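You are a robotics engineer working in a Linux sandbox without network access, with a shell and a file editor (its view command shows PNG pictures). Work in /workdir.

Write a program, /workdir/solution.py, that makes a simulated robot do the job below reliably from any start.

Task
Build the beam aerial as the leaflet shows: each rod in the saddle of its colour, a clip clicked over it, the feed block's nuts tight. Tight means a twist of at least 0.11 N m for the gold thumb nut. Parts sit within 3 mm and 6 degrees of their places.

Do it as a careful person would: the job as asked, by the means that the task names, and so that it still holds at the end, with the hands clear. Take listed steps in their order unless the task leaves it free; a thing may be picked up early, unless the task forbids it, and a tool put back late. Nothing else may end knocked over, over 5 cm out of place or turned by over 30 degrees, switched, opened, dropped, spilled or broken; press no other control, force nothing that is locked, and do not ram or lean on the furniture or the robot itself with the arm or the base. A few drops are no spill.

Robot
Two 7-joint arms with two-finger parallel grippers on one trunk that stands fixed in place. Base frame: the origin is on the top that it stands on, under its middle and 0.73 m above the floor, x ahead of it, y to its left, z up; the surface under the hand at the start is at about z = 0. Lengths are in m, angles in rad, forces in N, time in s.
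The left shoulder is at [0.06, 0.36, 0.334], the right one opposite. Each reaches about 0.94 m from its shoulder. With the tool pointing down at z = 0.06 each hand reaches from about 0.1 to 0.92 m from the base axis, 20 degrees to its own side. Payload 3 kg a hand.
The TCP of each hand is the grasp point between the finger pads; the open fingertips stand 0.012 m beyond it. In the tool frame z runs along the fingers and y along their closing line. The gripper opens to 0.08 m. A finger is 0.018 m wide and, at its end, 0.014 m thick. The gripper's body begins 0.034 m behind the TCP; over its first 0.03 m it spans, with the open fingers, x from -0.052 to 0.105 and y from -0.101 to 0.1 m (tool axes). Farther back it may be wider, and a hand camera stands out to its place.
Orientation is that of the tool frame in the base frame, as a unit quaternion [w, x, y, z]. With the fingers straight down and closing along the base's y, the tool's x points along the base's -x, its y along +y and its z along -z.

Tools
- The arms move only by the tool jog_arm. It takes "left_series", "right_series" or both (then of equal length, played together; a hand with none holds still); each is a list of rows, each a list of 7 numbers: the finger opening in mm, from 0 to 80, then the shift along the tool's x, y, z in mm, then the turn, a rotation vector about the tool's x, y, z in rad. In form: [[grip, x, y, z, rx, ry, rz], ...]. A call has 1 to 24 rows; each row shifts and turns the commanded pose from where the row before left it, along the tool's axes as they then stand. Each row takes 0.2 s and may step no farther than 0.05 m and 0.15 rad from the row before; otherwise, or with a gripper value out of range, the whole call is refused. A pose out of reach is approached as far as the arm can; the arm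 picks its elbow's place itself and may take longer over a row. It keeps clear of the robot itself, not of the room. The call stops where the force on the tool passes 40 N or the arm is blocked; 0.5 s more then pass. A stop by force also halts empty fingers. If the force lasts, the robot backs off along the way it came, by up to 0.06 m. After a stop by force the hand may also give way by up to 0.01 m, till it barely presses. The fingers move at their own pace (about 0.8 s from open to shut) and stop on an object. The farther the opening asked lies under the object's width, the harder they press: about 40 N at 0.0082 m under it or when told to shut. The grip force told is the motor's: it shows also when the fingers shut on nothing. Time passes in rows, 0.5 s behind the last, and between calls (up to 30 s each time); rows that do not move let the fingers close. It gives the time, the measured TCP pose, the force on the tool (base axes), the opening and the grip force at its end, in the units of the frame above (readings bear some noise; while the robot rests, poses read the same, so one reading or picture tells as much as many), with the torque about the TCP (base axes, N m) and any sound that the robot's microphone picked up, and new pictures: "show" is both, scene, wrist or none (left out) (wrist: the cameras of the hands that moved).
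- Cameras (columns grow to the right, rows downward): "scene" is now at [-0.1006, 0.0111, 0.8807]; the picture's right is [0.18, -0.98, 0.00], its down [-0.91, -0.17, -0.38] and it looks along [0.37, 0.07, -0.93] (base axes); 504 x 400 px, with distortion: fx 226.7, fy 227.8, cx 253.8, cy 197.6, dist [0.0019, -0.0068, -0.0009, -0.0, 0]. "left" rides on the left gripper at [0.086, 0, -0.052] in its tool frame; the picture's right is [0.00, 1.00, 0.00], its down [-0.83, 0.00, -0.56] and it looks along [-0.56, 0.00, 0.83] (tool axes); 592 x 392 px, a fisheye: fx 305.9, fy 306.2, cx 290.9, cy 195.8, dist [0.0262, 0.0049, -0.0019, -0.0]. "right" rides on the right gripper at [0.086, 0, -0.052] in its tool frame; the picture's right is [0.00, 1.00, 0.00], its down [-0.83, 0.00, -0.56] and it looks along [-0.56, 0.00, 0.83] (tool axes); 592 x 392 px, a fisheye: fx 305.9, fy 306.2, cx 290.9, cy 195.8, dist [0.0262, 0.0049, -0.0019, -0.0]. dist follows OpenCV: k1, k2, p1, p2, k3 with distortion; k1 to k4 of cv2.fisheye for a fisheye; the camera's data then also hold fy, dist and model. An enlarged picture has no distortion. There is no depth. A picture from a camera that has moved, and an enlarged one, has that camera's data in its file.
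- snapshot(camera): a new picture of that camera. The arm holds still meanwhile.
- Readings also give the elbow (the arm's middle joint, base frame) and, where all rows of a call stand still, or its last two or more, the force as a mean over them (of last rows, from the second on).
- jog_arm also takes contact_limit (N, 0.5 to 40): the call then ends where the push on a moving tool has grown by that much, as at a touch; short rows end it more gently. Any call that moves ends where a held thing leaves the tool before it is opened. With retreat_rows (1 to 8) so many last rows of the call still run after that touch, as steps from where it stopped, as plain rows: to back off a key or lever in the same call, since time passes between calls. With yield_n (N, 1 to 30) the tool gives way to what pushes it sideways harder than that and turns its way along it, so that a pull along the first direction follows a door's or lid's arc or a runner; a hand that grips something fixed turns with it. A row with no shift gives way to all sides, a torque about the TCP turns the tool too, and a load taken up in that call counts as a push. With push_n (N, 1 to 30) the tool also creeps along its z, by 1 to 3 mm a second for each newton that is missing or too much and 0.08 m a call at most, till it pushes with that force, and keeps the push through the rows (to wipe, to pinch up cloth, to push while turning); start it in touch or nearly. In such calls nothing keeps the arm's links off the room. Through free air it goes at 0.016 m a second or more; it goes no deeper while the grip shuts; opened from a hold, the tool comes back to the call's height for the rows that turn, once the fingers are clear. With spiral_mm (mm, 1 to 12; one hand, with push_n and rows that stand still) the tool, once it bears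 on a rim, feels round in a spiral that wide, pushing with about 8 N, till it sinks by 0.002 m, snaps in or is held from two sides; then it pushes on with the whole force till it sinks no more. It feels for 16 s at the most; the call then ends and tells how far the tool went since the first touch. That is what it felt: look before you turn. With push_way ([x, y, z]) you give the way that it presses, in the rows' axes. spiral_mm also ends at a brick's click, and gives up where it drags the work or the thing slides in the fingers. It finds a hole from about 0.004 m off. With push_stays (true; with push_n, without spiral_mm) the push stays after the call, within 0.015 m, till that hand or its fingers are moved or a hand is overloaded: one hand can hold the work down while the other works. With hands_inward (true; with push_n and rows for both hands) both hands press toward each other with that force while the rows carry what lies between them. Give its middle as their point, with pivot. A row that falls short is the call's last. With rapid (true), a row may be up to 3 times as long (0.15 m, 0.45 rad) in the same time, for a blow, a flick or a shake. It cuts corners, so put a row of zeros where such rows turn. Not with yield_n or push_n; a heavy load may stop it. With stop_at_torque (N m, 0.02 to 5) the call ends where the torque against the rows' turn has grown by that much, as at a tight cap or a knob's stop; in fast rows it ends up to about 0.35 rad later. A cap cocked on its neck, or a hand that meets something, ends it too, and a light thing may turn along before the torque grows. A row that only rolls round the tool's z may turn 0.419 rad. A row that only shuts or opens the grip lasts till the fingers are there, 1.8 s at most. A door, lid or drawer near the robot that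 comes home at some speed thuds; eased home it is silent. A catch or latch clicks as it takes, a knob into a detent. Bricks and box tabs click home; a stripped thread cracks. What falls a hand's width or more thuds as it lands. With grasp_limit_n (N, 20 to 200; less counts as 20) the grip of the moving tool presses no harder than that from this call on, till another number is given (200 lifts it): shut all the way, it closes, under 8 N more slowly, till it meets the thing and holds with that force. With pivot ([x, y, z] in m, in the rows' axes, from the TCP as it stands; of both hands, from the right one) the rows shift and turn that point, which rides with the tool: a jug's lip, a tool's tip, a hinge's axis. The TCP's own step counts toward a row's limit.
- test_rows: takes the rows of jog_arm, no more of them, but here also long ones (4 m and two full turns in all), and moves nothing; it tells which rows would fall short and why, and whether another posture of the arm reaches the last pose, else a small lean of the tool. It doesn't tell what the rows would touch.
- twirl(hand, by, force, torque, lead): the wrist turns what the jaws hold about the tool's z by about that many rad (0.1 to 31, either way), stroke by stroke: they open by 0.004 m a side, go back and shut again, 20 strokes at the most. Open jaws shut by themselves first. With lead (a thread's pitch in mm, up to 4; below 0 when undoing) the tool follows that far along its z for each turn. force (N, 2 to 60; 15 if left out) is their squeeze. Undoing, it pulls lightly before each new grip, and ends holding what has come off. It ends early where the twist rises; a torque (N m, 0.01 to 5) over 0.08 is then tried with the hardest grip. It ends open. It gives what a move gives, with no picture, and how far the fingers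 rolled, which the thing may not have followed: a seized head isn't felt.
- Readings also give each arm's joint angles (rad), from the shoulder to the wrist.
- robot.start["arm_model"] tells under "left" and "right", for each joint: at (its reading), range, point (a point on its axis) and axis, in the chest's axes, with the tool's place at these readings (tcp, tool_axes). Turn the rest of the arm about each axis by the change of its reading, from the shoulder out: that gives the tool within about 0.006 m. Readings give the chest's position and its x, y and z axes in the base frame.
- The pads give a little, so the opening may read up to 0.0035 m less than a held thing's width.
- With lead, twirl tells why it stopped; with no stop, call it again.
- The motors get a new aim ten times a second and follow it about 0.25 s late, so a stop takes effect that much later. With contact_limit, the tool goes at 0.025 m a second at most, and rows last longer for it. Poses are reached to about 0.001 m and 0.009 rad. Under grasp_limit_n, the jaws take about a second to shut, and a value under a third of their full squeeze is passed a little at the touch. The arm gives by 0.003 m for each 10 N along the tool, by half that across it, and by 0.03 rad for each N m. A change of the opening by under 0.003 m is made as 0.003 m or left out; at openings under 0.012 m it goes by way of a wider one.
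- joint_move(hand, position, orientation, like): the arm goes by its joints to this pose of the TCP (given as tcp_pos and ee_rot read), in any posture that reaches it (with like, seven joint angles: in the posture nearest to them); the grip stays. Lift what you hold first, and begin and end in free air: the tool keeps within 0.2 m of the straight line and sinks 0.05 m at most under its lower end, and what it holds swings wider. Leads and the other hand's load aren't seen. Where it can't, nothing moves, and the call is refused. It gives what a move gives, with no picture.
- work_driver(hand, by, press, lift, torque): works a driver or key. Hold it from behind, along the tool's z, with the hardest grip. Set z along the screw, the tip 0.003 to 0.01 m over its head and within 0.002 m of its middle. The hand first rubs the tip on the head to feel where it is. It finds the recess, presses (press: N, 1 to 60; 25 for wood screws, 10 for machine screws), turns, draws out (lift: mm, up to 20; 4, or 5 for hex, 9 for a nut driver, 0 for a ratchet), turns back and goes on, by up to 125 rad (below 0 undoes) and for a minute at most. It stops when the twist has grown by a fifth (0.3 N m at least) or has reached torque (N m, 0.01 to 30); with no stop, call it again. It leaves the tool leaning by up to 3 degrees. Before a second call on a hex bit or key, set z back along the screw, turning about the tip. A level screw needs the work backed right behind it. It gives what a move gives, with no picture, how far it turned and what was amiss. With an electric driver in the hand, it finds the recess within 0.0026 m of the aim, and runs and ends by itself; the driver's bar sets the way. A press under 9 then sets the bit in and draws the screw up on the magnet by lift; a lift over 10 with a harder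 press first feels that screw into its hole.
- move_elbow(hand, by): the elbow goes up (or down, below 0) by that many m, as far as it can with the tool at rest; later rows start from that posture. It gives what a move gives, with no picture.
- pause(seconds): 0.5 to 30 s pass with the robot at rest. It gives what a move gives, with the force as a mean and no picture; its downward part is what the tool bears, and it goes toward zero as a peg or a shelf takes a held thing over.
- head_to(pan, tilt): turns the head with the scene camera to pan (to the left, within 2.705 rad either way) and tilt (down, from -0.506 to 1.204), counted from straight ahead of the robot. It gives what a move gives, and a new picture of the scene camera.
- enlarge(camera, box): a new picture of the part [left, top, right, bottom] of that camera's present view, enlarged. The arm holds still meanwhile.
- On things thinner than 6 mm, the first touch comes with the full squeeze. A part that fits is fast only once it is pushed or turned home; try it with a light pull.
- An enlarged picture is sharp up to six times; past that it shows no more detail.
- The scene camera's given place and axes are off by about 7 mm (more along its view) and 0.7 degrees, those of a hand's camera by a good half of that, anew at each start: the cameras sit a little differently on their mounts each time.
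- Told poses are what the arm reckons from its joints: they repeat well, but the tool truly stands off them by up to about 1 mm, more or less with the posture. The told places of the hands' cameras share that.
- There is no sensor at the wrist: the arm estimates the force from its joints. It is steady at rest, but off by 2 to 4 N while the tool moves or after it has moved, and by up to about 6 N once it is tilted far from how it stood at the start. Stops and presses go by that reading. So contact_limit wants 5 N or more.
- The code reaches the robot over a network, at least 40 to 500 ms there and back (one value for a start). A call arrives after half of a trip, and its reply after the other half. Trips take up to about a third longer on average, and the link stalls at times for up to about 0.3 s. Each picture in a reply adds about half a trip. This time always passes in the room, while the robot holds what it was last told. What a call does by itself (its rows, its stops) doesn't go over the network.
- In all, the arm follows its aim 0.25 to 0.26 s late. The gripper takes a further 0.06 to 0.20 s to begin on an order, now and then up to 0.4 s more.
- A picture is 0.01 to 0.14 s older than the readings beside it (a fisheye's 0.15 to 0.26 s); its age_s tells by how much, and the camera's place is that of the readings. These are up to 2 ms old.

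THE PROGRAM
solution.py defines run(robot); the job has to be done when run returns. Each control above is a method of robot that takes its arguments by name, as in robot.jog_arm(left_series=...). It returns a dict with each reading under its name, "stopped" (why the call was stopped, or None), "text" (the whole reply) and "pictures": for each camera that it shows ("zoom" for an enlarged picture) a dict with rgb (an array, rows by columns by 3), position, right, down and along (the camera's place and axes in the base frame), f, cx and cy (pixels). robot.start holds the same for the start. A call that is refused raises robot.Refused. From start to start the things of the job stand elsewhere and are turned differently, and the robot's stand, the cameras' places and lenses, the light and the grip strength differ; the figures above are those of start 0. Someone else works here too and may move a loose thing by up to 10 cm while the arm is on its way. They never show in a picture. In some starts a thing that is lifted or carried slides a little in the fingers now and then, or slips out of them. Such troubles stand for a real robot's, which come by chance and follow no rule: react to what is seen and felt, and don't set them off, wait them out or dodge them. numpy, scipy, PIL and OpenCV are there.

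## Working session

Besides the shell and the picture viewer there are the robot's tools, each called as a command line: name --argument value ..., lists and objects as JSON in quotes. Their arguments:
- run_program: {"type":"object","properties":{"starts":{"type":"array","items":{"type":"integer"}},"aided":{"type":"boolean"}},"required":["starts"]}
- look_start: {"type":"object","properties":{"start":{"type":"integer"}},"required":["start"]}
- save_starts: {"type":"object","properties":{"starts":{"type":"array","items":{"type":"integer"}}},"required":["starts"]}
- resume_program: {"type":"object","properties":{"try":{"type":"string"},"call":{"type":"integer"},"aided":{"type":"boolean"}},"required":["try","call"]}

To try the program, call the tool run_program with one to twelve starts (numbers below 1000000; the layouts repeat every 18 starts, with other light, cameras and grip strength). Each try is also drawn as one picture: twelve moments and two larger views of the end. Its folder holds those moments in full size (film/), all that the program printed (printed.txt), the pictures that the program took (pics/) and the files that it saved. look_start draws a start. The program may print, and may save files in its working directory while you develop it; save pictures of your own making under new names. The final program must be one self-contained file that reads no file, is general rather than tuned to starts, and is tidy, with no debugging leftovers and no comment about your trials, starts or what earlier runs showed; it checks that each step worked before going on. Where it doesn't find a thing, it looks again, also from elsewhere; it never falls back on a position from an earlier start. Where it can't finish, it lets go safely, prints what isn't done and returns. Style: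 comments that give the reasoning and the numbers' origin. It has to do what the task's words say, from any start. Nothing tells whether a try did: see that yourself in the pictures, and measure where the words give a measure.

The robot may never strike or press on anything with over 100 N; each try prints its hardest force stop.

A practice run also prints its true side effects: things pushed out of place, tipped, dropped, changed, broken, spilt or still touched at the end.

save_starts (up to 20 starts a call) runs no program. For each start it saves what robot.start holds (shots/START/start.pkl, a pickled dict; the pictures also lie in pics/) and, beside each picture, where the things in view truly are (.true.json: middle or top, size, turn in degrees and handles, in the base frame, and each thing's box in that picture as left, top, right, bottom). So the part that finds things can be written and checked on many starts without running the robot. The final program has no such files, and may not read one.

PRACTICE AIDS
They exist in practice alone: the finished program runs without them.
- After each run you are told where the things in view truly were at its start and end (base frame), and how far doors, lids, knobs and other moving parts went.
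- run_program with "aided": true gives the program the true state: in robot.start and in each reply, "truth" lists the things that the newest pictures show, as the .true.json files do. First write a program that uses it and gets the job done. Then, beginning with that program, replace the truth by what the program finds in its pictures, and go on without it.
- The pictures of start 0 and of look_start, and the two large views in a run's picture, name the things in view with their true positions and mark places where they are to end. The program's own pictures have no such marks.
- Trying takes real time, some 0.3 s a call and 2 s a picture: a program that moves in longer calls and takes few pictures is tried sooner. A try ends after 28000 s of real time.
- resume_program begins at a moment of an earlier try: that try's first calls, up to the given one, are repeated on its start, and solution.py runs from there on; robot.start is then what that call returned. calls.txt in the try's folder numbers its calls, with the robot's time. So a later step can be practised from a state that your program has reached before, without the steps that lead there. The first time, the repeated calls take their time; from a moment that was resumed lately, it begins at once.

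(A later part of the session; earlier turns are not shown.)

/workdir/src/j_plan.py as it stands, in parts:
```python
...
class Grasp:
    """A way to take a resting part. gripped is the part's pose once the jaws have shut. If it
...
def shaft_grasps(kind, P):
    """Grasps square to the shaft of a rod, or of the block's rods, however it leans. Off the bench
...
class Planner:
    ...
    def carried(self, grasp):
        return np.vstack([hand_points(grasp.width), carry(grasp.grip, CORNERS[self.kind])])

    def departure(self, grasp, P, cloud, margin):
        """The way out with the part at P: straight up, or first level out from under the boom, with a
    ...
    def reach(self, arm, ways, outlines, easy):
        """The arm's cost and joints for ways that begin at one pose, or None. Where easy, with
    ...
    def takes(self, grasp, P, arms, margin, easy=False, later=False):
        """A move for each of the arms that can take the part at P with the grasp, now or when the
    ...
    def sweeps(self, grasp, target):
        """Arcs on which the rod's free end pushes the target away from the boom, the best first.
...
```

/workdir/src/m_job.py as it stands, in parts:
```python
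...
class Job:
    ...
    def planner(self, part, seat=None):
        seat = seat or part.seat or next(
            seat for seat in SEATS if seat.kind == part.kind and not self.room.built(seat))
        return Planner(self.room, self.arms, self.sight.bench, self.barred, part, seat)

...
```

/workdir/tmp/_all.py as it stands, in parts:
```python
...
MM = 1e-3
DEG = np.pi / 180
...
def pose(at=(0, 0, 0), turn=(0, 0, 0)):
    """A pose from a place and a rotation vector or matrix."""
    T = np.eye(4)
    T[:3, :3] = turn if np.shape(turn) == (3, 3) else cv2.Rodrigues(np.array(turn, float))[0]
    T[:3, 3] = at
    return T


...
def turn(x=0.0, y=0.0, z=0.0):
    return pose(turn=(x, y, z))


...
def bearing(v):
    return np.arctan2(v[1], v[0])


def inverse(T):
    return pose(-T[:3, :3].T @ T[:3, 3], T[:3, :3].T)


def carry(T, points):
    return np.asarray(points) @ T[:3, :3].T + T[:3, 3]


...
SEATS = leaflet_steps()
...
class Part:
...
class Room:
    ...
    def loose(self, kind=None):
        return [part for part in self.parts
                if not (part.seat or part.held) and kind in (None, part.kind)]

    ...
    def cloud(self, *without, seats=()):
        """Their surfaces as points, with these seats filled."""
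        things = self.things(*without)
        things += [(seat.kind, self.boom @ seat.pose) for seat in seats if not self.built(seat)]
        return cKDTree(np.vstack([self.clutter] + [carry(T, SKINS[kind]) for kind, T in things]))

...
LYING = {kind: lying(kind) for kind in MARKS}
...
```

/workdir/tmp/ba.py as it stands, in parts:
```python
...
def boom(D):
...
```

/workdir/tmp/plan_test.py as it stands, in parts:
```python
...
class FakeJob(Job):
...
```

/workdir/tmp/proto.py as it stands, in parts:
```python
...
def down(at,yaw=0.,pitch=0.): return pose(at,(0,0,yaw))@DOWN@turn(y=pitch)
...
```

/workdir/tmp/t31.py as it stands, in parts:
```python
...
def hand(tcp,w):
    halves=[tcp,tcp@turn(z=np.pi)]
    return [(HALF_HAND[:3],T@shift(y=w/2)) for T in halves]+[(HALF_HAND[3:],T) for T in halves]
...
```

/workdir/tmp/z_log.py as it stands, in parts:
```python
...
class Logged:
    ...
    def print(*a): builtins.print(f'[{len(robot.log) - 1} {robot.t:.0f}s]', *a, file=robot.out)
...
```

```bash
cd /workdir/tmp; export OMP_NUM_THREADS=1 OPENBLAS_NUM_THREADS=1; cat > t44.py <<'E'
from plan_test import *
def case(n,stage,x,y,kind='clip',yaw=0.3):
    job=FakeJob(n); room=job.room
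    if stage=='late':
        room.parts=[]
        for s in SEATS[:-1]: p=Part(s.kind,room.boom@s.pose); p.seat=s; room.parts.append(p)
    else: room.parts.remove(room.loose(kind)[0])
    t=Part(kind,pose(carry(room.boom,(x,y,0)))@turn(z=yaw)@LYING[kind][0][0]); room.parts.append(t)
    return job,t
def why(n,stage,x,y,kind='clip',rodkind='purple'):
    job,target=case(n,stage,x,y,kind); room=job.room; self=job.planner(next(p for p in room.parts if p.kind==rodkind))
    print('==',n,stage,x,y,'boom',room.boom[:2,3].round(2),round(bearing(room.boom[:3,0])/DEG),'leaflet',(inverse(room.boom)@room.leaflet)[:2,3].round(2))
    def way_up(grasp, tool, cloud):
        there = Grasp(0, tool, grasp.width, grasp.opening, tool @ grasp.grip)
        return self.departure(there, there.gripped, cloud, 4 * MM)
    P, after = self.part.pose, self.room.cloud(self.part, target)
    for grasp in shaft_grasps(self.kind, P):
        if abs(inverse(grasp.grip)[1, 3]) < 0.05: continue
        moves = self.takes(grasp, P, self.arms, 4 * MM); S=self.sweeps(grasp, target); c=[0,0,0,0]; sides=[0,0]
        for sweep in S[:24]:
            sides[int(carry(inverse(room.boom),sweep.arc[0][:3,3])[1]>0)]+=1
            a,b=way_up(grasp, sweep.arc[0], self.now), way_up(grasp, sweep.arc[-1], after)
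            c[0]+=bool(a); c[1]+=bool(b)
            if a and b:
                way=a[::-1]+sweep.arc[::3]+b
                for k,arm in enumerate(self.arms): c[2+k]+=bool(self.reach(arm,[way[:1],way],[self.carried(grasp)]*2,False))
        far=carry(grasp.grip,(0,-np.sign(inverse(grasp.grip)[1,3])*0.07,0))
        print(f' far end x {far[0]:.2f} lean {np.arcsin(grasp.down[2,0])/DEG:.0f} takes',[m.arm.hand[0] for m in moves],'sweeps',len(S),sides,'in,out,L,R',c)
if __name__=='__main__':
    why(0,'late',0.072,0.018); why(12,'late',-0.101,-0.002)
E
python3 t44.py
```

```text
== 0 late 0.072 0.018 boom [0.38 0.01] -90 leaflet [-0.02  0.18]
 far end x 0.13 lean -0 takes ['l', 'r'] sweeps 0 [0, 0] in,out,L,R [0, 0, 0, 0]
 far end x -0.13 lean -0 takes ['l', 'r'] sweeps 0 [0, 0] in,out,L,R [0, 0, 0, 0]
 far end x -0.13 lean -0 takes ['l', 'r'] sweeps 0 [0, 0] in,out,L,R [0, 0, 0, 0]
 far end x 0.13 lean -0 takes ['l', 'r'] sweeps 0 [0, 0] in,out,L,R [0, 0, 0, 0]
 far end x 0.13 lean -15 takes ['l', 'r'] sweeps 0 [0, 0] in,out,L,R [0, 0, 0, 0]
 far end x -0.13 lean -15 takes ['l'] sweeps 0 [0, 0] in,out,L,R [0, 0, 0, 0]
 far end x -0.13 lean -15 takes ['l', 'r'] sweeps 0 [0, 0] in,out,L,R [0, 0, 0, 0]
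 far end x 0.13 lean -15 takes ['l'] sweeps 0 [0, 0] in,out,L,R [0, 0, 0, 0]
 far end x 0.13 lean 18 takes ['l'] sweeps 0 [0, 0] in,out,L,R [0, 0, 0, 0]
 far end x -0.13 lean 18 takes ['l', 'r'] sweeps 0 [0, 0] in,out,L,R [0, 0, 0, 0]
 far end x -0.13 lean 18 takes ['l'] sweeps 0 [0, 0] in,out,L,R [0, 0, 0, 0]
 far end x 0.13 lean 18 takes ['l', 'r'] sweeps 0 [0, 0] in,out,L,R [0, 0, 0, 0]
 far end x 0.13 lean -0 takes ['l', 'r'] sweeps 0 [0, 0] in,out,L,R [0, 0, 0, 0]
 far end x 0.13 lean -0 takes ['l', 'r'] sweeps 0 [0, 0] in,out,L,R [0, 0, 0, 0]
 far end x -0.13 lean -0 takes ['l', 'r'] sweeps 0 [0, 0] in,out,L,R [0, 0, 0, 0]
 far end x -0.13 lean -0 takes ['l', 'r'] sweeps 0 [0, 0] in,out,L,R [0, 0, 0, 0]
 far end x -0.13 lean -0 takes ['l', 'r'] sweeps 0 [0, 0] in,out,L,R [0, 0, 0, 0]
 far end x -0.13 lean -0 takes ['l', 'r'] sweeps 0 [0, 0] in,out,L,R [0, 0, 0, 0]
 far end x 0.13 lean -0 takes ['l', 'r'] sweeps 0 [0, 0] in,out,L,R [0, 0, 0, 0]
 far end x 0.13 lean -0 takes ['l', 'r'] sweeps 0 [0, 0] in,out,L,R [0, 0, 0, 0]
 far end x 0.12 lean -28 takes [] sweeps 0 [0, 0] in,out,L,R [0, 0, 0, 0]
 far end x -0.12 lean -28 takes ['l', 'r'] sweeps 0 [0, 0] in,out,L,R [0, 0, 0, 0]
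 far end x -0.12 lean -28 takes ['l', 'r'] sweeps 0 [0, 0] in,out,L,R [0, 0, 0, 0]
 far end x 0.12 lean -28 takes [] sweeps 0 [0, 0] in,out,L,R [0, 0, 0, 0]
 far end x 0.12 lean -15 takes ['l', 'r'] sweeps 0 [0, 0] in,out,L,R [0, 0, 0, 0]
 far end x 0.12 lean -15 takes ['l', 'r'] sweeps 0 [0, 0] in,out,L,R [0, 0, 0, 0]
 far end x -0.12 lean -15 takes ['l', 'r'] sweeps 0 [0, 0] in,out,L,R [0, 0, 0, 0]
 far end x -0.12 lean -15 takes ['l'] sweeps 0 [0, 0] in,out,L,R [0, 0, 0, 0]
 far end x -0.12 lean -15 takes ['l', 'r'] sweeps 0 [0, 0] in,out,L,R [0, 0, 0, 0]
 far end x -0.12 lean -15 takes ['l', 'r'] sweeps 0 [0, 0] in,out,L,R [0, 0, 0, 0]
 far end x 0.12 lean -15 takes ['l', 'r'] sweeps 0 [0, 0] in,out,L,R [0, 0, 0, 0]
 far end x 0.12 lean -15 takes ['l'] sweeps 0 [0, 0] in,out,L,R [0, 0, 0, 0]
 far end x 0.12 lean 18 takes ['l', 'r'] sweeps 0 [0, 0] in,out,L,R [0, 0, 0, 0]
 far end x 0.12 lean 18 takes ['l'] sweeps 0 [0, 0] in,out,L,R [0, 0, 0, 0]
 far end x -0.12 lean 18 takes ['l', 'r'] sweeps 0 [0, 0] in,out,L,R [0, 0, 0, 0]
 far end x -0.12 lean 18 takes ['l', 'r'] sweeps 0 [0, 0] in,out,L,R [0, 0, 0, 0]
 far end x -0.12 lean 18 takes ['l', 'r'] sweeps 0 [0, 0] in,out,L,R [0, 0, 0, 0]
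 far end x -0.12 lean 18 takes ['l'] sweeps 0 [0, 0] in,out,L,R [0, 0, 0, 0]
 far end x 0.12 lean 18 takes ['l', 'r'] sweeps 0 [0, 0] in,out,L,R [0, 0, 0, 0]
 far end x 0.12 lean 18 takes ['l', 'r'] sweeps 0 [0, 0] in,out,L,R [0, 0, 0, 0]
 far end x 0.11 lean 34 takes ['l', 'r'] sweeps 0 [0, 0] in,out,L,R [0, 0, 0, 0]
 far end x -0.11 lean 34 takes ['l', 'r'] sweeps 0 [0, 0] in,out,L,R [0, 0, 0, 0]
 far end x -0.11 lean 34 takes ['l', 'r'] sweeps 0 [0, 0] in,out,L,R [0, 0, 0, 0]
 far end x 0.11 lean 34 takes ['l', 'r'] sweeps 0 [0, 0] in,out,L,R [0, 0, 0, 0]
 far end x 0.11 lean -28 takes ['l', 'r'] sweeps 0 [0, 0] in,out,L,R [0, 0, 0, 0]
 far end x 0.11 lean -28 takes ['l', 'r'] sweeps 0 [0, 0] in,out,L,R [0, 0, 0, 0]
 far end x -0.11 lean -28 takes ['l', 'r'] sweeps 1 [1, 0] in,out,L,R [1, 1, 0, 0]
 far end x -0.11 lean -28 takes ['l'] sweeps 0 [0, 0] in,out,L,R [0, 0, 0, 0]
 far end x -0.11 lean -28 takes ['l', 'r'] sweeps 1 [1, 0] in,out,L,R [1, 1, 0, 0]
 far end x -0.11 lean -28 takes ['l', 'r'] sweeps 0 [0, 0] in,out,L,R [0, 0, 0, 0]
 far end x 0.11 lean -28 takes ['l', 'r'] sweeps 0 [0, 0] in,out,L,R [0, 0, 0, 0]
 far end x 0.11 lean -28 takes ['l', 'r'] sweeps 0 [0, 0] in,out,L,R [0, 0, 0, 0]
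 far end x 0.11 lean 34 takes ['l', 'r'] sweeps 1 [1, 0] in,out,L,R [1, 1, 0, 0]
 far end x 0.11 lean 34 takes [] sweeps 0 [0, 0] in,out,L,R [0, 0, 0, 0]
 far end x -0.11 lean 34 takes ['l', 'r'] sweeps 0 [0, 0] in,out,L,R [0, 0, 0, 0]
 far end x -0.11 lean 34 takes ['l', 'r'] sweeps 0 [0, 0] in,out,L,R [0, 0, 0, 0]
 far end x -0.11 lean 34 takes ['l', 'r'] sweeps 0 [0, 0] in,out,L,R [0, 0, 0, 0]
 far end x -0.11 lean 34 takes ['l', 'r'] sweeps 0 [0, 0] in,out,L,R [0, 0, 0, 0]
 far end x 0.11 lean 34 takes ['l', 'r'] sweeps 1 [1, 0] in,out,L,R [1, 1, 0, 0]
 far end x 0.11 lean 34 takes ['l', 'r'] sweeps 0 [0, 0] in,out,L,R [0, 0, 0, 0]
 far end x 0.09 lean 48 takes ['l'] sweeps 0 [0, 0] in,out,L,R [0, 0, 0, 0]
 far end x -0.09 lean 48 takes [] sweeps 0 [0, 0] in,out,L,R [0, 0, 0, 0]
 far end x -0.09 lean 48 takes [] sweeps 0 [0, 0] in,out,L,R [0, 0, 0, 0]
 far end x 0.09 lean 48 takes [] sweeps 0 [0, 0] in,out,L,R [0, 0, 0, 0]
 far end x 0.12 lean -0 takes ['l', 'r'] sweeps 0 [0, 0] in,out,L,R [0, 0, 0, 0]
 far end x 0.12 lean -0 takes ['l', 'r'] sweeps 0 [0, 0] in,out,L,R [0, 0, 0, 0]
 far end x -0.12 lean -0 takes ['l', 'r'] sweeps 0 [0, 0] in,out,L,R [0, 0, 0, 0]
 far end x -0.12 lean -0 takes ['l', 'r'] sweeps 0 [0, 0] in,out,L,R [0, 0, 0, 0]
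 far end x -0.12 lean -0 takes ['l', 'r'] sweeps 0 [0, 0] in,out,L,R [0, 0, 0, 0]
 far end x -0.12 lean -0 takes ['l', 'r'] sweeps 0 [0, 0] in,out,L,R [0, 0, 0, 0]
 far end x 0.12 lean -0 takes ['l', 'r'] sweeps 0 [0, 0] in,out,L,R [0, 0, 0, 0]
 far end x 0.12 lean -0 takes ['l', 'r'] sweeps 0 [0, 0] in,out,L,R [0, 0, 0, 0]
 far end x 0.12 lean -15 takes ['l', 'r'] sweeps 0 [0, 0] in,out,L,R [0, 0, 0, 0]
 far end x 0.12 lean -15 takes ['l', 'r'] sweeps 0 [0, 0] in,out,L,R [0, 0, 0, 0]
 far end x -0.12 lean -15 takes ['l', 'r'] sweeps 0 [0, 0] in,out,L,R [0, 0, 0, 0]
 far end x -0.12 lean -15 takes ['l'] sweeps 0 [0, 0] in,out,L,R [0, 0, 0, 0]
 far end x -0.12 lean -15 takes ['l', 'r'] sweeps 0 [0, 0] in,out,L,R [0, 0, 0, 0]
 far end x -0.12 lean -15 takes ['l', 'r'] sweeps 0 [0, 0] in,out,L,R [0, 0, 0, 0]
 far end x 0.12 lean -15 takes ['l', 'r'] sweeps 0 [0, 0] in,out,L,R [0, 0, 0, 0]
 far end x 0.12 lean -15 takes ['l'] sweeps 0 [0, 0] in,out,L,R [0, 0, 0, 0]
 far end x 0.11 lean 18 takes ['l', 'r'] sweeps 0 [0, 0] in,out,L,R [0, 0, 0, 0]
 far end x 0.11 lean 18 takes ['l'] sweeps 4 [0, 4] in,out,L,R [0, 0, 0, 0]
 far end x -0.11 lean 18 takes ['l', 'r'] sweeps 0 [0, 0] in,out,L,R [0, 0, 0, 0]
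 far end x -0.11 lean 18 takes ['l', 'r'] sweeps 0 [0, 0] in,out,L,R [0, 0, 0, 0]
 far end x -0.11 lean 18 takes ['l', 'r'] sweeps 0 [0, 0] in,out,L,R [0, 0, 0, 0]
 far end x -0.11 lean 18 takes ['l'] sweeps 0 [0, 0] in,out,L,R [0, 0, 0, 0]
 far end x 0.11 lean 18 takes ['l', 'r'] sweeps 0 [0, 0] in,out,L,R [0, 0, 0, 0]
 far end x 0.11 lean 18 takes ['l', 'r'] sweeps 4 [0, 4] in,out,L,R [0, 0, 0, 0]
 far end x 0.08 lean 48 takes ['l'] sweeps 2 [2, 0] in,out,L,R [2, 2, 0, 0]
 far end x 0.08 lean 48 takes [] sweeps 0 [0, 0] in,out,L,R [0, 0, 0, 0]
 far end x -0.09 lean 48 takes [] sweeps 0 [0, 0] in,out,L,R [0, 0, 0, 0]
 far end x -0.09 lean 48 takes [] sweeps 0 [0, 0] in,out,L,R [0, 0, 0, 0]
 far end x -0.09 lean 48 takes [] sweeps 0 [0, 0] in,out,L,R [0, 0, 0, 0]
 far end x -0.09 lean 48 takes [] sweeps 0 [0, 0] in,out,L,R [0, 0, 0, 0]
 far end x 0.08 lean 48 takes [] sweeps 2 [2, 0] in,out,L,R [2, 2, 0, 0]
 far end x 0.08 lean 48 takes [] sweeps 0 [0, 0] in,out,L,R [0, 0, 0, 0]
 far end x 0.11 lean -28 takes ['l', 'r'] sweeps 0 [0, 0] in,out,L,R [0, 0, 0, 0]
 far end x 0.11 lean -28 takes [] sweeps 0 [0, 0] in,out,L,R [0, 0, 0, 0]
 far end x -0.11 lean -28 takes ['l', 'r'] sweeps 0 [0, 0] in,out,L,R [0, 0, 0, 0]
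 far end x -0.11 lean -28 takes [] sweeps 0 [0, 0] in,out,L,R [0, 0, 0, 0]
 far end x -0.11 lean -28 takes ['l', 'r'] sweeps 0 [0, 0] in,out,L,R [0, 0, 0, 0]
 far end x -0.11 lean -28 takes ['l', 'r'] sweeps 0 [0, 0] in,out,L,R [0, 0, 0, 0]
 far end x 0.11 lean -28 takes [] sweeps 0 [0, 0] in,out,L,R [0, 0, 0, 0]
 far end x 0.11 lean -28 takes ['l', 'r'] sweeps 0 [0, 0] in,out,L,R [0, 0, 0, 0]
 far end x 0.10 lean 34 takes ['l', 'r'] sweeps 0 [0, 0] in,out,L,R [0, 0, 0, 0]
 far end x 0.10 lean 34 takes [] sweeps 0 [0, 0] in,out,L,R [0, 0, 0, 0]
 far end x -0.10 lean 34 takes ['l', 'r'] sweeps 0 [0, 0] in,out,L,R [0, 0, 0, 0]
 far end x -0.10 lean 34 takes ['l', 'r'] sweeps 0 [0, 0] in,out,L,R [0, 0, 0, 0]
 far end x -0.10 lean 34 takes ['l', 'r'] sweeps 0 [0, 0] in,out,L,R [0, 0, 0, 0]
 far end x -0.10 lean 34 takes ['l', 'r'] sweeps 0 [0, 0] in,out,L,R [0, 0, 0, 0]
 far end x 0.10 lean 34 takes ['l', 'r'] sweeps 0 [0, 0] in,out,L,R [0, 0, 0, 0]
 far end x 0.10 lean 34 takes ['l', 'r'] sweeps 0 [0, 0] in,out,L,R [0, 0, 0, 0]
 far end x 0.08 lean 48 takes ['l'] sweeps 3 [3, 0] in,out,L,R [3, 3, 0, 0]
 far end x 0.08 lean 48 takes [] sweeps 0 [0, 0] in,out,L,R [0, 0, 0, 0]
 far end x -0.08 lean 48 takes [] sweeps 0 [0, 0] in,out,L,R [0, 0, 0, 0]
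 far end x -0.08 lean 48 takes [] sweeps 0 [0, 0] in,out,L,R [0, 0, 0, 0]
 far end x -0.08 lean 48 takes [] sweeps 0 [0, 0] in,out,L,R [0, 0, 0, 0]
 far end x -0.08 lean 48 takes [] sweeps 0 [0, 0] in,out,L,R [0, 0, 0, 0]
 far end x 0.08 lean 48 takes [] sweeps 3 [3, 0] in,out,L,R [3, 3, 0, 0]
 far end x 0.08 lean 48 takes ['l', 'r'] sweeps 0 [0, 0] in,out,L,R [0, 0, 0, 0]
 far end x 0.11 lean -0 takes ['l', 'r'] sweeps 0 [0, 0] in,out,L,R [0, 0, 0, 0]
 far end x 0.11 lean -0 takes ['l', 'r'] sweeps 0 [0, 0] in,out,L,R [0, 0, 0, 0]
 far end x -0.11 lean -0 takes ['l', 'r'] sweeps 0 [0, 0] in,out,L,R [0, 0, 0, 0]
 far end x -0.11 lean -0 takes ['l', 'r'] sweeps 0 [0, 0] in,out,L,R [0, 0, 0, 0]
 far end x -0.11 lean -0 takes ['l', 'r'] sweeps 0 [0, 0] in,out,L,R [0, 0, 0, 0]
 far end x -0.11 lean -0 takes ['l', 'r'] sweeps 0 [0, 0] in,out,L,R [0, 0, 0, 0]
 far end x 0.11 lean -0 takes ['l', 'r'] sweeps 0 [0, 0] in,out,L,R [0, 0, 0, 0]
 far end x 0.11 lean -0 takes ['l', 'r'] sweeps 0 [0, 0] in,out,L,R [0, 0, 0, 0]
 far end x 0.10 lean -15 takes ['l', 'r'] sweeps 0 [0, 0] in,out,L,R [0, 0, 0, 0]
 far end x 0.10 lean -15 takes ['l', 'r'] sweeps 0 [0, 0] in,out,L,R [0, 0, 0, 0]
 far end x -0.10 lean -15 takes ['l', 'r'] sweeps 0 [0, 0] in,out,L,R [0, 0, 0, 0]
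 far end x -0.10 lean -15 takes ['l'] sweeps 0 [0, 0] in,out,L,R [0, 0, 0, 0]
 far end x -0.10 lean -15 takes ['l', 'r'] sweeps 0 [0, 0] in,out,L,R [0, 0, 0, 0]
 far end x -0.10 lean -15 takes ['l', 'r'] sweeps 0 [0, 0] in,out,L,R [0, 0, 0, 0]
 far end x 0.10 lean -15 takes ['l', 'r'] sweeps 0 [0, 0] in,out,L,R [0, 0, 0, 0]
 far end x 0.10 lean -15 takes ['l'] sweeps 0 [0, 0] in,out,L,R [0, 0, 0, 0]
 far end x 0.10 lean 18 takes ['l', 'r'] sweeps 0 [0, 0] in,out,L,R [0, 0, 0, 0]
 far end x 0.10 lean 18 takes ['l'] sweeps 4 [0, 4] in,out,L,R [0, 0, 0, 0]
 far end x -0.10 lean 18 takes ['l', 'r'] sweeps 0 [0, 0] in,out,L,R [0, 0, 0, 0]
 far end x -0.10 lean 18 takes ['l', 'r'] sweeps 0 [0, 0] in,out,L,R [0, 0, 0, 0]
 far end x -0.10 lean 18 takes ['l', 'r'] sweeps 0 [0, 0] in,out,L,R [0, 0, 0, 0]
 far end x -0.10 lean 18 takes ['l'] sweeps 0 [0, 0] in,out,L,R [0, 0, 0, 0]
 far end x 0.10 lean 18 takes ['l', 'r'] sweeps 0 [0, 0] in,out,L,R [0, 0, 0, 0]
 far end x 0.10 lean 18 takes ['l', 'r'] sweeps 4 [0, 4] in,out,L,R [0, 0, 0, 0]
 far end x 0.10 lean -28 takes ['l', 'r'] sweeps 0 [0, 0] in,out,L,R [0, 0, 0, 0]
 far end x 0.10 lean -28 takes [] sweeps 0 [0, 0] in,out,L,R [0, 0, 0, 0]
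 far end x -0.09 lean -28 takes ['l', 'r'] sweeps 0 [0, 0] in,out,L,R [0, 0, 0, 0]
 far end x -0.09 lean -28 takes [] sweeps 0 [0, 0] in,out,L,R [0, 0, 0, 0]
 far end x -0.09 lean -28 takes ['l', 'r'] sweeps 0 [0, 0] in,out,L,R [0, 0, 0, 0]
 far end x -0.09 lean -28 takes ['l', 'r'] sweeps 0 [0, 0] in,out,L,R [0, 0, 0, 0]
 far end x 0.10 lean -28 takes [] sweeps 0 [0, 0] in,out,L,R [0, 0, 0, 0]
 far end x 0.10 lean -28 takes ['l', 'r'] sweeps 0 [0, 0] in,out,L,R [0, 0, 0, 0]
 far end x 0.09 lean 34 takes ['l'] sweeps 0 [0, 0] in,out,L,R [0, 0, 0, 0]
 far end x 0.09 lean 34 takes [] sweeps 1 [0, 1] in,out,L,R [0, 1, 0, 0]
 far end x -0.09 lean 34 takes ['l', 'r'] sweeps 0 [0, 0] in,out,L,R [0, 0, 0, 0]
 far end x -0.09 lean 34 takes ['l', 'r'] sweeps 0 [0, 0] in,out,L,R [0, 0, 0, 0]
 far end x -0.09 lean 34 takes ['l', 'r'] sweeps 0 [0, 0] in,out,L,R [0, 0, 0, 0]
 far end x -0.09 lean 34 takes ['l', 'r'] sweeps 0 [0, 0] in,out,L,R [0, 0, 0, 0]
 far end x 0.09 lean 34 takes ['r'] sweeps 0 [0, 0] in,out,L,R [0, 0, 0, 0]
 far end x 0.09 lean 34 takes ['l', 'r'] sweeps 1 [0, 1] in,out,L,R [0, 1, 0, 0]
 far end x 0.07 lean 48 takes ['l', 'r'] sweeps 0 [0, 0] in,out,L,R [0, 0, 0, 0]
 far end x 0.07 lean 48 takes [] sweeps 0 [0, 0] in,out,L,R [0, 0, 0, 0]
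 far end x -0.07 lean 48 takes ['l', 'r'] sweeps 0 [0, 0] in,out,L,R [0, 0, 0, 0]
 far end x -0.07 lean 48 takes [] sweeps 0 [0, 0] in,out,L,R [0, 0, 0, 0]
 far end x -0.07 lean 48 takes [] sweeps 0 [0, 0] in,out,L,R [0, 0, 0, 0]
 far end x -0.07 lean 48 takes ['r'] sweeps 0 [0, 0] in,out,L,R [0, 0, 0, 0]
 far end x 0.07 lean 48 takes ['r'] sweeps 0 [0, 0] in,out,L,R [0, 0, 0, 0]
 far end x 0.07 lean 48 takes [] sweeps 0 [0, 0] in,out,L,R [0, 0, 0, 0]
== 12 late -0.101 -0.002 boom [ 0.33 -0.04] -90 leaflet [-0.05  0.19]
 far end x 0.13 lean -0 takes ['l', 'r'] sweeps 0 [0, 0] in,out,L,R [0, 0, 0, 0]
 far end x -0.13 lean -0 takes ['l'] sweeps 0 [0, 0] in,out,L,R [0, 0, 0, 0]
 far end x -0.13 lean -0 takes ['l', 'r'] sweeps 0 [0, 0] in,out,L,R [0, 0, 0, 0]
 far end x 0.13 lean -0 takes ['l', 'r'] sweeps 0 [0, 0] in,out,L,R [0, 0, 0, 0]
 far end x 0.13 lean -15 takes ['l'] sweeps 0 [0, 0] in,out,L,R [0, 0, 0, 0]
 far end x -0.13 lean -15 takes [] sweeps 0 [0, 0] in,out,L,R [0, 0, 0, 0]
 far end x -0.13 lean -15 takes ['l', 'r'] sweeps 0 [0, 0] in,out,L,R [0, 0, 0, 0]
 far end x 0.13 lean -15 takes ['l'] sweeps 0 [0, 0] in,out,L,R [0, 0, 0, 0]
 far end x 0.13 lean 18 takes [] sweeps 0 [0, 0] in,out,L,R [0, 0, 0, 0]
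 far end x -0.13 lean 18 takes ['l'] sweeps 0 [0, 0] in,out,L,R [0, 0, 0, 0]
 far end x -0.13 lean 18 takes ['l', 'r'] sweeps 0 [0, 0] in,out,L,R [0, 0, 0, 0]
 far end x 0.13 lean 18 takes ['l', 'r'] sweeps 0 [0, 0] in,out,L,R [0, 0, 0, 0]
 far end x 0.13 lean -0 takes ['l', 'r'] sweeps 0 [0, 0] in,out,L,R [0, 0, 0, 0]
 far end x 0.13 lean -0 takes ['l', 'r'] sweeps 0 [0, 0] in,out,L,R [0, 0, 0, 0]
 far end x -0.13 lean -0 takes ['l'] sweeps 0 [0, 0] in,out,L,R [0, 0, 0, 0]
 far end x -0.13 lean -0 takes ['l', 'r'] sweeps 0 [0, 0] in,out,L,R [0, 0, 0, 0]
 far end x -0.13 lean -0 takes ['l', 'r'] sweeps 0 [0, 0] in,out,L,R [0, 0, 0, 0]
 far end x -0.13 lean -0 takes ['l', 'r'] sweeps 0 [0, 0] in,out,L,R [0, 0, 0, 0]
 far end x 0.13 lean -0 takes ['l', 'r'] sweeps 0 [0, 0] in,out,L,R [0, 0, 0, 0]
 far end x 0.13 lean -0 takes ['l', 'r'] sweeps 0 [0, 0] in,out,L,R [0, 0, 0, 0]
 far end x 0.12 lean -28 takes [] sweeps 0 [0, 0] in,out,L,R [0, 0, 0, 0]
 far end x -0.12 lean -28 takes [] sweeps 1 [1, 0] in,out,L,R [1, 1, 0, 0]
 far end x -0.12 lean -28 takes ['l', 'r'] sweeps 1 [1, 0] in,out,L,R [1, 1, 0, 0]
 far end x 0.12 lean -28 takes [] sweeps 0 [0, 0] in,out,L,R [0, 0, 0, 0]
 far end x 0.12 lean -15 takes ['l'] sweeps 0 [0, 0] in,out,L,R [0, 0, 0, 0]
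 far end x 0.12 lean -15 takes ['l'] sweeps 0 [0, 0] in,out,L,R [0, 0, 0, 0]
 far end x -0.12 lean -15 takes [] sweeps 0 [0, 0] in,out,L,R [0, 0, 0, 0]
 far end x -0.12 lean -15 takes [] sweeps 1 [1, 0] in,out,L,R [1, 1, 0, 0]
 far end x -0.12 lean -15 takes ['l', 'r'] sweeps 0 [0, 0] in,out,L,R [0, 0, 0, 0]
 far end x -0.12 lean -15 takes ['l', 'r'] sweeps 1 [1, 0] in,out,L,R [1, 1, 0, 0]
 far end x 0.12 lean -15 takes ['l'] sweeps 0 [0, 0] in,out,L,R [0, 0, 0, 0]
 far end x 0.12 lean -15 takes ['l', 'r'] sweeps 0 [0, 0] in,out,L,R [0, 0, 0, 0]
 far end x 0.12 lean 18 takes [] sweeps 0 [0, 0] in,out,L,R [0, 0, 0, 0]
 far end x 0.12 lean 18 takes [] sweeps 1 [1, 0] in,out,L,R [1, 1, 0, 0]
 far end x -0.12 lean 18 takes ['l'] sweeps 0 [0, 0] in,out,L,R [0, 0, 0, 0]
 far end x -0.12 lean 18 takes ['l'] sweeps 0 [0, 0] in,out,L,R [0, 0, 0, 0]
 far end x -0.12 lean 18 takes ['l', 'r'] sweeps 0 [0, 0] in,out,L,R [0, 0, 0, 0]
 far end x -0.12 lean 18 takes ['l'] sweeps 0 [0, 0] in,out,L,R [0, 0, 0, 0]
 far end x 0.12 lean 18 takes ['l', 'r'] sweeps 0 [0, 0] in,out,L,R [0, 0, 0, 0]
 far end x 0.12 lean 18 takes ['l', 'r'] sweeps 1 [1, 0] in,out,L,R [1, 1, 0, 0]
 far end x 0.11 lean 34 takes [] sweeps 1 [1, 0] in,out,L,R [1, 1, 0, 0]
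 far end x -0.11 lean 34 takes ['l', 'r'] sweeps 0 [0, 0] in,out,L,R [0, 0, 0, 0]
 far end x -0.11 lean 34 takes ['l', 'r'] sweeps 0 [0, 0] in,out,L,R [0, 0, 0, 0]
 far end x 0.11 lean 34 takes ['l', 'r'] sweeps 1 [1, 0] in,out,L,R [1, 1, 0, 0]
 far end x 0.11 lean -28 takes ['l', 'r'] sweeps 0 [0, 0] in,out,L,R [0, 0, 0, 0]
 far end x 0.11 lean -28 takes ['l', 'r'] sweeps 0 [0, 0] in,out,L,R [0, 0, 0, 0]
 far end x -0.11 lean -28 takes [] sweeps 0 [0, 0] in,out,L,R [0, 0, 0, 0]
 far end x -0.11 lean -28 takes [] sweeps 2 [2, 0] in,out,L,R [2, 2, 0, 0]
 far end x -0.11 lean -28 takes ['l', 'r'] sweeps 0 [0, 0] in,out,L,R [0, 0, 0, 0]
 far end x -0.11 lean -28 takes ['l', 'r'] sweeps 2 [2, 0] in,out,L,R [2, 2, 0, 0]
 far end x 0.11 lean -28 takes ['l', 'r'] sweeps 0 [0, 0] in,out,L,R [0, 0, 0, 0]
 far end x 0.11 lean -28 takes ['l', 'r'] sweeps 0 [0, 0] in,out,L,R [0, 0, 0, 0]
 far end x 0.11 lean 34 takes [] sweeps 0 [0, 0] in,out,L,R [0, 0, 0, 0]
 far end x 0.11 lean 34 takes [] sweeps 2 [2, 0] in,out,L,R [2, 2, 0, 0]
 far end x -0.11 lean 34 takes ['l', 'r'] sweeps 0 [0, 0] in,out,L,R [0, 0, 0, 0]
 far end x -0.11 lean 34 takes ['l', 'r'] sweeps 0 [0, 0] in,out,L,R [0, 0, 0, 0]
 far end x -0.11 lean 34 takes ['l', 'r'] sweeps 0 [0, 0] in,out,L,R [0, 0, 0, 0]
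 far end x -0.11 lean 34 takes ['r'] sweeps 0 [0, 0] in,out,L,R [0, 0, 0, 0]
 far end x 0.11 lean 34 takes ['l', 'r'] sweeps 0 [0, 0] in,out,L,R [0, 0, 0, 0]
 far end x 0.11 lean 34 takes ['l', 'r'] sweeps 2 [2, 0] in,out,L,R [2, 2, 0, 0]
 far end x 0.09 lean 48 takes [] sweeps 1 [1, 0] in,out,L,R [1, 1, 0, 0]
 far end x -0.09 lean 48 takes [] sweeps 0 [0, 0] in,out,L,R [0, 0, 0, 0]
 far end x -0.09 lean 48 takes [] sweeps 0 [0, 0] in,out,L,R [0, 0, 0, 0]
 far end x 0.09 lean 48 takes ['r'] sweeps 1 [1, 0] in,out,L,R [1, 1, 0, 0]
 far end x 0.12 lean -0 takes ['l'] sweeps 0 [0, 0] in,out,L,R [0, 0, 0, 0]
 far end x 0.12 lean -0 takes ['l', 'r'] sweeps 0 [0, 0] in,out,L,R [0, 0, 0, 0]
 far end x -0.12 lean -0 takes ['l', 'r'] sweeps 0 [0, 0] in,out,L,R [0, 0, 0, 0]
 far end x -0.12 lean -0 takes ['l'] sweeps 0 [0, 0] in,out,L,R [0, 0, 0, 0]
 far end x -0.12 lean -0 takes ['l', 'r'] sweeps 0 [0, 0] in,out,L,R [0, 0, 0, 0]
 far end x -0.12 lean -0 takes ['l', 'r'] sweeps 0 [0, 0] in,out,L,R [0, 0, 0, 0]
 far end x 0.12 lean -0 takes ['l', 'r'] sweeps 0 [0, 0] in,out,L,R [0, 0, 0, 0]
 far end x 0.12 lean -0 takes ['l', 'r'] sweeps 0 [0, 0] in,out,L,R [0, 0, 0, 0]
 far end x 0.12 lean -15 takes ['l'] sweeps 0 [0, 0] in,out,L,R [0, 0, 0, 0]
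 far end x 0.12 lean -15 takes ['l'] sweeps 0 [0, 0] in,out,L,R [0, 0, 0, 0]
 far end x -0.12 lean -15 takes ['l', 'r'] sweeps 0 [0, 0] in,out,L,R [0, 0, 0, 0]
 far end x -0.12 lean -15 takes [] sweeps 0 [0, 0] in,out,L,R [0, 0, 0, 0]
 far end x -0.12 lean -15 takes ['l', 'r'] sweeps 0 [0, 0] in,out,L,R [0, 0, 0, 0]
 far end x -0.12 lean -15 takes ['l', 'r'] sweeps 0 [0, 0] in,out,L,R [0, 0, 0, 0]
 far end x 0.12 lean -15 takes ['l', 'r'] sweeps 0 [0, 0] in,out,L,R [0, 0, 0, 0]
 far end x 0.12 lean -15 takes ['l'] sweeps 0 [0, 0] in,out,L,R [0, 0, 0, 0]
 far end x 0.11 lean 18 takes ['l', 'r'] sweeps 0 [0, 0] in,out,L,R [0, 0, 0, 0]
 far end x 0.11 lean 18 takes [] sweeps 0 [0, 0] in,out,L,R [0, 0, 0, 0]
 far end x -0.11 lean 18 takes ['l'] sweeps 0 [0, 0] in,out,L,R [0, 0, 0, 0]
 far end x -0.11 lean 18 takes ['l', 'r'] sweeps 0 [0, 0] in,out,L,R [0, 0, 0, 0]
 far end x -0.11 lean 18 takes ['l', 'r'] sweeps 0 [0, 0] in,out,L,R [0, 0, 0, 0]
 far end x -0.11 lean 18 takes ['l'] sweeps 0 [0, 0] in,out,L,R [0, 0, 0, 0]
 far end x 0.11 lean 18 takes ['l', 'r'] sweeps 0 [0, 0] in,out,L,R [0, 0, 0, 0]
 far end x 0.11 lean 18 takes ['l', 'r'] sweeps 0 [0, 0] in,out,L,R [0, 0, 0, 0]
 far end x 0.08 lean 48 takes [] sweeps 0 [0, 0] in,out,L,R [0, 0, 0, 0]
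 far end x 0.08 lean 48 takes [] sweeps 3 [3, 0] in,out,L,R [3, 3, 0, 0]
 far end x -0.09 lean 48 takes [] sweeps 0 [0, 0] in,out,L,R [0, 0, 0, 0]
 far end x -0.09 lean 48 takes [] sweeps 0 [0, 0] in,out,L,R [0, 0, 0, 0]
 far end x -0.09 lean 48 takes [] sweeps 0 [0, 0] in,out,L,R [0, 0, 0, 0]
 far end x -0.09 lean 48 takes [] sweeps 0 [0, 0] in,out,L,R [0, 0, 0, 0]
 far end x 0.08 lean 48 takes ['r'] sweeps 0 [0, 0] in,out,L,R [0, 0, 0, 0]
 far end x 0.08 lean 48 takes ['l', 'r'] sweeps 3 [3, 0] in,out,L,R [3, 3, 0, 0]
 far end x 0.11 lean -28 takes ['l', 'r'] sweeps 0 [0, 0] in,out,L,R [0, 0, 0, 0]
 far end x 0.11 lean -28 takes [] sweeps 0 [0, 0] in,out,L,R [0, 0, 0, 0]
 far end x -0.11 lean -28 takes [] sweeps 0 [0, 0] in,out,L,R [0, 0, 0, 0]
 far end x -0.11 lean -28 takes [] sweeps 1 [1, 0] in,out,L,R [1, 1, 0, 0]
 far end x -0.11 lean -28 takes ['l', 'r'] sweeps 0 [0, 0] in,out,L,R [0, 0, 0, 0]
 far end x -0.11 lean -28 takes ['l', 'r'] sweeps 1 [1, 0] in,out,L,R [1, 1, 0, 0]
 far end x 0.11 lean -28 takes [] sweeps 0 [0, 0] in,out,L,R [0, 0, 0, 0]
 far end x 0.11 lean -28 takes ['r'] sweeps 0 [0, 0] in,out,L,R [0, 0, 0, 0]
 far end x 0.10 lean 34 takes [] sweeps 0 [0, 0] in,out,L,R [0, 0, 0, 0]
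 far end x 0.10 lean 34 takes [] sweeps 2 [2, 0] in,out,L,R [2, 2, 0, 0]
 far end x -0.10 lean 34 takes ['l', 'r'] sweeps 0 [0, 0] in,out,L,R [0, 0, 0, 0]
 far end x -0.10 lean 34 takes ['l', 'r'] sweeps 0 [0, 0] in,out,L,R [0, 0, 0, 0]
 far end x -0.10 lean 34 takes ['l', 'r'] sweeps 0 [0, 0] in,out,L,R [0, 0, 0, 0]
 far end x -0.10 lean 34 takes ['r'] sweeps 0 [0, 0] in,out,L,R [0, 0, 0, 0]
 far end x 0.10 lean 34 takes ['r'] sweeps 0 [0, 0] in,out,L,R [0, 0, 0, 0]
 far end x 0.10 lean 34 takes ['l', 'r'] sweeps 2 [2, 0] in,out,L,R [2, 2, 0, 0]
 far end x 0.08 lean 48 takes [] sweeps 1 [1, 0] in,out,L,R [1, 1, 0, 0]
 far end x 0.08 lean 48 takes [] sweeps 4 [4, 0] in,out,L,R [4, 4, 0, 0]
 far end x -0.08 lean 48 takes [] sweeps 0 [0, 0] in,out,L,R [0, 0, 0, 0]
 far end x -0.08 lean 48 takes [] sweeps 0 [0, 0] in,out,L,R [0, 0, 0, 0]
 far end x -0.08 lean 48 takes [] sweeps 0 [0, 0] in,out,L,R [0, 0, 0, 0]
 far end x -0.08 lean 48 takes [] sweeps 0 [0, 0] in,out,L,R [0, 0, 0, 0]
 far end x 0.08 lean 48 takes ['r'] sweeps 1 [1, 0] in,out,L,R [1, 1, 0, 0]
 far end x 0.08 lean 48 takes ['l', 'r'] sweeps 4 [4, 0] in,out,L,R [4, 4, 0, 0]
 far end x 0.11 lean -0 takes ['l'] sweeps 0 [0, 0] in,out,L,R [0, 0, 0, 0]
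 far end x 0.11 lean -0 takes ['l', 'r'] sweeps 0 [0, 0] in,out,L,R [0, 0, 0, 0]
 far end x -0.11 lean -0 takes ['l', 'r'] sweeps 0 [0, 0] in,out,L,R [0, 0, 0, 0]
 far end x -0.11 lean -0 takes ['l', 'r'] sweeps 0 [0, 0] in,out,L,R [0, 0, 0, 0]
 far end x -0.11 lean -0 takes ['l', 'r'] sweeps 0 [0, 0] in,out,L,R [0, 0, 0, 0]
 far end x -0.11 lean -0 takes ['l', 'r'] sweeps 0 [0, 0] in,out,L,R [0, 0, 0, 0]
 far end x 0.11 lean -0 takes ['l', 'r'] sweeps 0 [0, 0] in,out,L,R [0, 0, 0, 0]
 far end x 0.11 lean -0 takes ['l', 'r'] sweeps 0 [0, 0] in,out,L,R [0, 0, 0, 0]
 far end x 0.10 lean -15 takes ['l'] sweeps 0 [0, 0] in,out,L,R [0, 0, 0, 0]
 far end x 0.10 lean -15 takes ['l'] sweeps 0 [0, 0] in,out,L,R [0, 0, 0, 0]
 far end x -0.10 lean -15 takes ['l', 'r'] sweeps 0 [0, 0] in,out,L,R [0, 0, 0, 0]
 far end x -0.10 lean -15 takes [] sweeps 0 [0, 0] in,out,L,R [0, 0, 0, 0]
 far end x -0.10 lean -15 takes ['l', 'r'] sweeps 0 [0, 0] in,out,L,R [0, 0, 0, 0]
 far end x -0.10 lean -15 takes ['l', 'r'] sweeps 0 [0, 0] in,out,L,R [0, 0, 0, 0]
 far end x 0.10 lean -15 takes ['l', 'r'] sweeps 0 [0, 0] in,out,L,R [0, 0, 0, 0]
 far end x 0.10 lean -15 takes ['l'] sweeps 0 [0, 0] in,out,L,R [0, 0, 0, 0]
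 far end x 0.10 lean 18 takes ['l', 'r'] sweeps 0 [0, 0] in,out,L,R [0, 0, 0, 0]
 far end x 0.10 lean 18 takes [] sweeps 0 [0, 0] in,out,L,R [0, 0, 0, 0]
 far end x -0.10 lean 18 takes ['l'] sweeps 0 [0, 0] in,out,L,R [0, 0, 0, 0]
 far end x -0.10 lean 18 takes ['l', 'r'] sweeps 0 [0, 0] in,out,L,R [0, 0, 0, 0]
 far end x -0.10 lean 18 takes ['l', 'r'] sweeps 0 [0, 0] in,out,L,R [0, 0, 0, 0]
 far end x -0.10 lean 18 takes ['l'] sweeps 0 [0, 0] in,out,L,R [0, 0, 0, 0]
 far end x 0.10 lean 18 takes ['l', 'r'] sweeps 0 [0, 0] in,out,L,R [0, 0, 0, 0]
 far end x 0.10 lean 18 takes ['l', 'r'] sweeps 0 [0, 0] in,out,L,R [0, 0, 0, 0]
 far end x 0.10 lean -28 takes ['l'] sweeps 0 [0, 0] in,out,L,R [0, 0, 0, 0]
 far end x 0.10 lean -28 takes [] sweeps 0 [0, 0] in,out,L,R [0, 0, 0, 0]
 far end x -0.09 lean -28 takes ['l', 'r'] sweeps 0 [0, 0] in,out,L,R [0, 0, 0, 0]
 far end x -0.09 lean -28 takes [] sweeps 0 [0, 0] in,out,L,R [0, 0, 0, 0]
 far end x -0.09 lean -28 takes ['l', 'r'] sweeps 0 [0, 0] in,out,L,R [0, 0, 0, 0]
 far end x -0.09 lean -28 takes ['l', 'r'] sweeps 0 [0, 0] in,out,L,R [0, 0, 0, 0]
 far end x 0.10 lean -28 takes [] sweeps 0 [0, 0] in,out,L,R [0, 0, 0, 0]
 far end x 0.10 lean -28 takes ['r'] sweeps 0 [0, 0] in,out,L,R [0, 0, 0, 0]
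 far end x 0.09 lean 34 takes ['l'] sweeps 1 [1, 0] in,out,L,R [1, 1, 0, 0]
 far end x 0.09 lean 34 takes [] sweeps 0 [0, 0] in,out,L,R [0, 0, 0, 0]
 far end x -0.09 lean 34 takes ['l', 'r'] sweeps 0 [0, 0] in,out,L,R [0, 0, 0, 0]
 far end x -0.09 lean 34 takes ['l', 'r'] sweeps 0 [0, 0] in,out,L,R [0, 0, 0, 0]
 far end x -0.09 lean 34 takes ['l', 'r'] sweeps 0 [0, 0] in,out,L,R [0, 0, 0, 0]
 far end x -0.09 lean 34 takes ['r'] sweeps 0 [0, 0] in,out,L,R [0, 0, 0, 0]
 far end x 0.09 lean 34 takes ['r'] sweeps 1 [1, 0] in,out,L,R [1, 1, 0, 0]
 far end x 0.09 lean 34 takes ['l', 'r'] sweeps 0 [0, 0] in,out,L,R [0, 0, 0, 0]
 far end x 0.07 lean 48 takes ['l'] sweeps 2 [2, 0] in,out,L,R [2, 2, 0, 0]
 far end x 0.07 lean 48 takes [] sweeps 2 [2, 0] in,out,L,R [2, 2, 0, 0]
 far end x -0.07 lean 48 takes ['r'] sweeps 0 [0, 0] in,out,L,R [0, 0, 0, 0]
 far end x -0.07 lean 48 takes [] sweeps 0 [0, 0] in,out,L,R [0, 0, 0, 0]
 far end x -0.07 lean 48 takes [] sweeps 0 [0, 0] in,out,L,R [0, 0, 0, 0]
 far end x -0.07 lean 48 takes [] sweeps 0 [0, 0] in,out,L,R [0, 0, 0, 0]
 far end x 0.07 lean 48 takes ['r'] sweeps 2 [2, 0] in,out,L,R [2, 2, 0, 0]
 far end x 0.07 lean 48 takes ['l', 'r'] sweeps 2 [2, 0] in,out,L,R [2, 2, 0, 0]
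```

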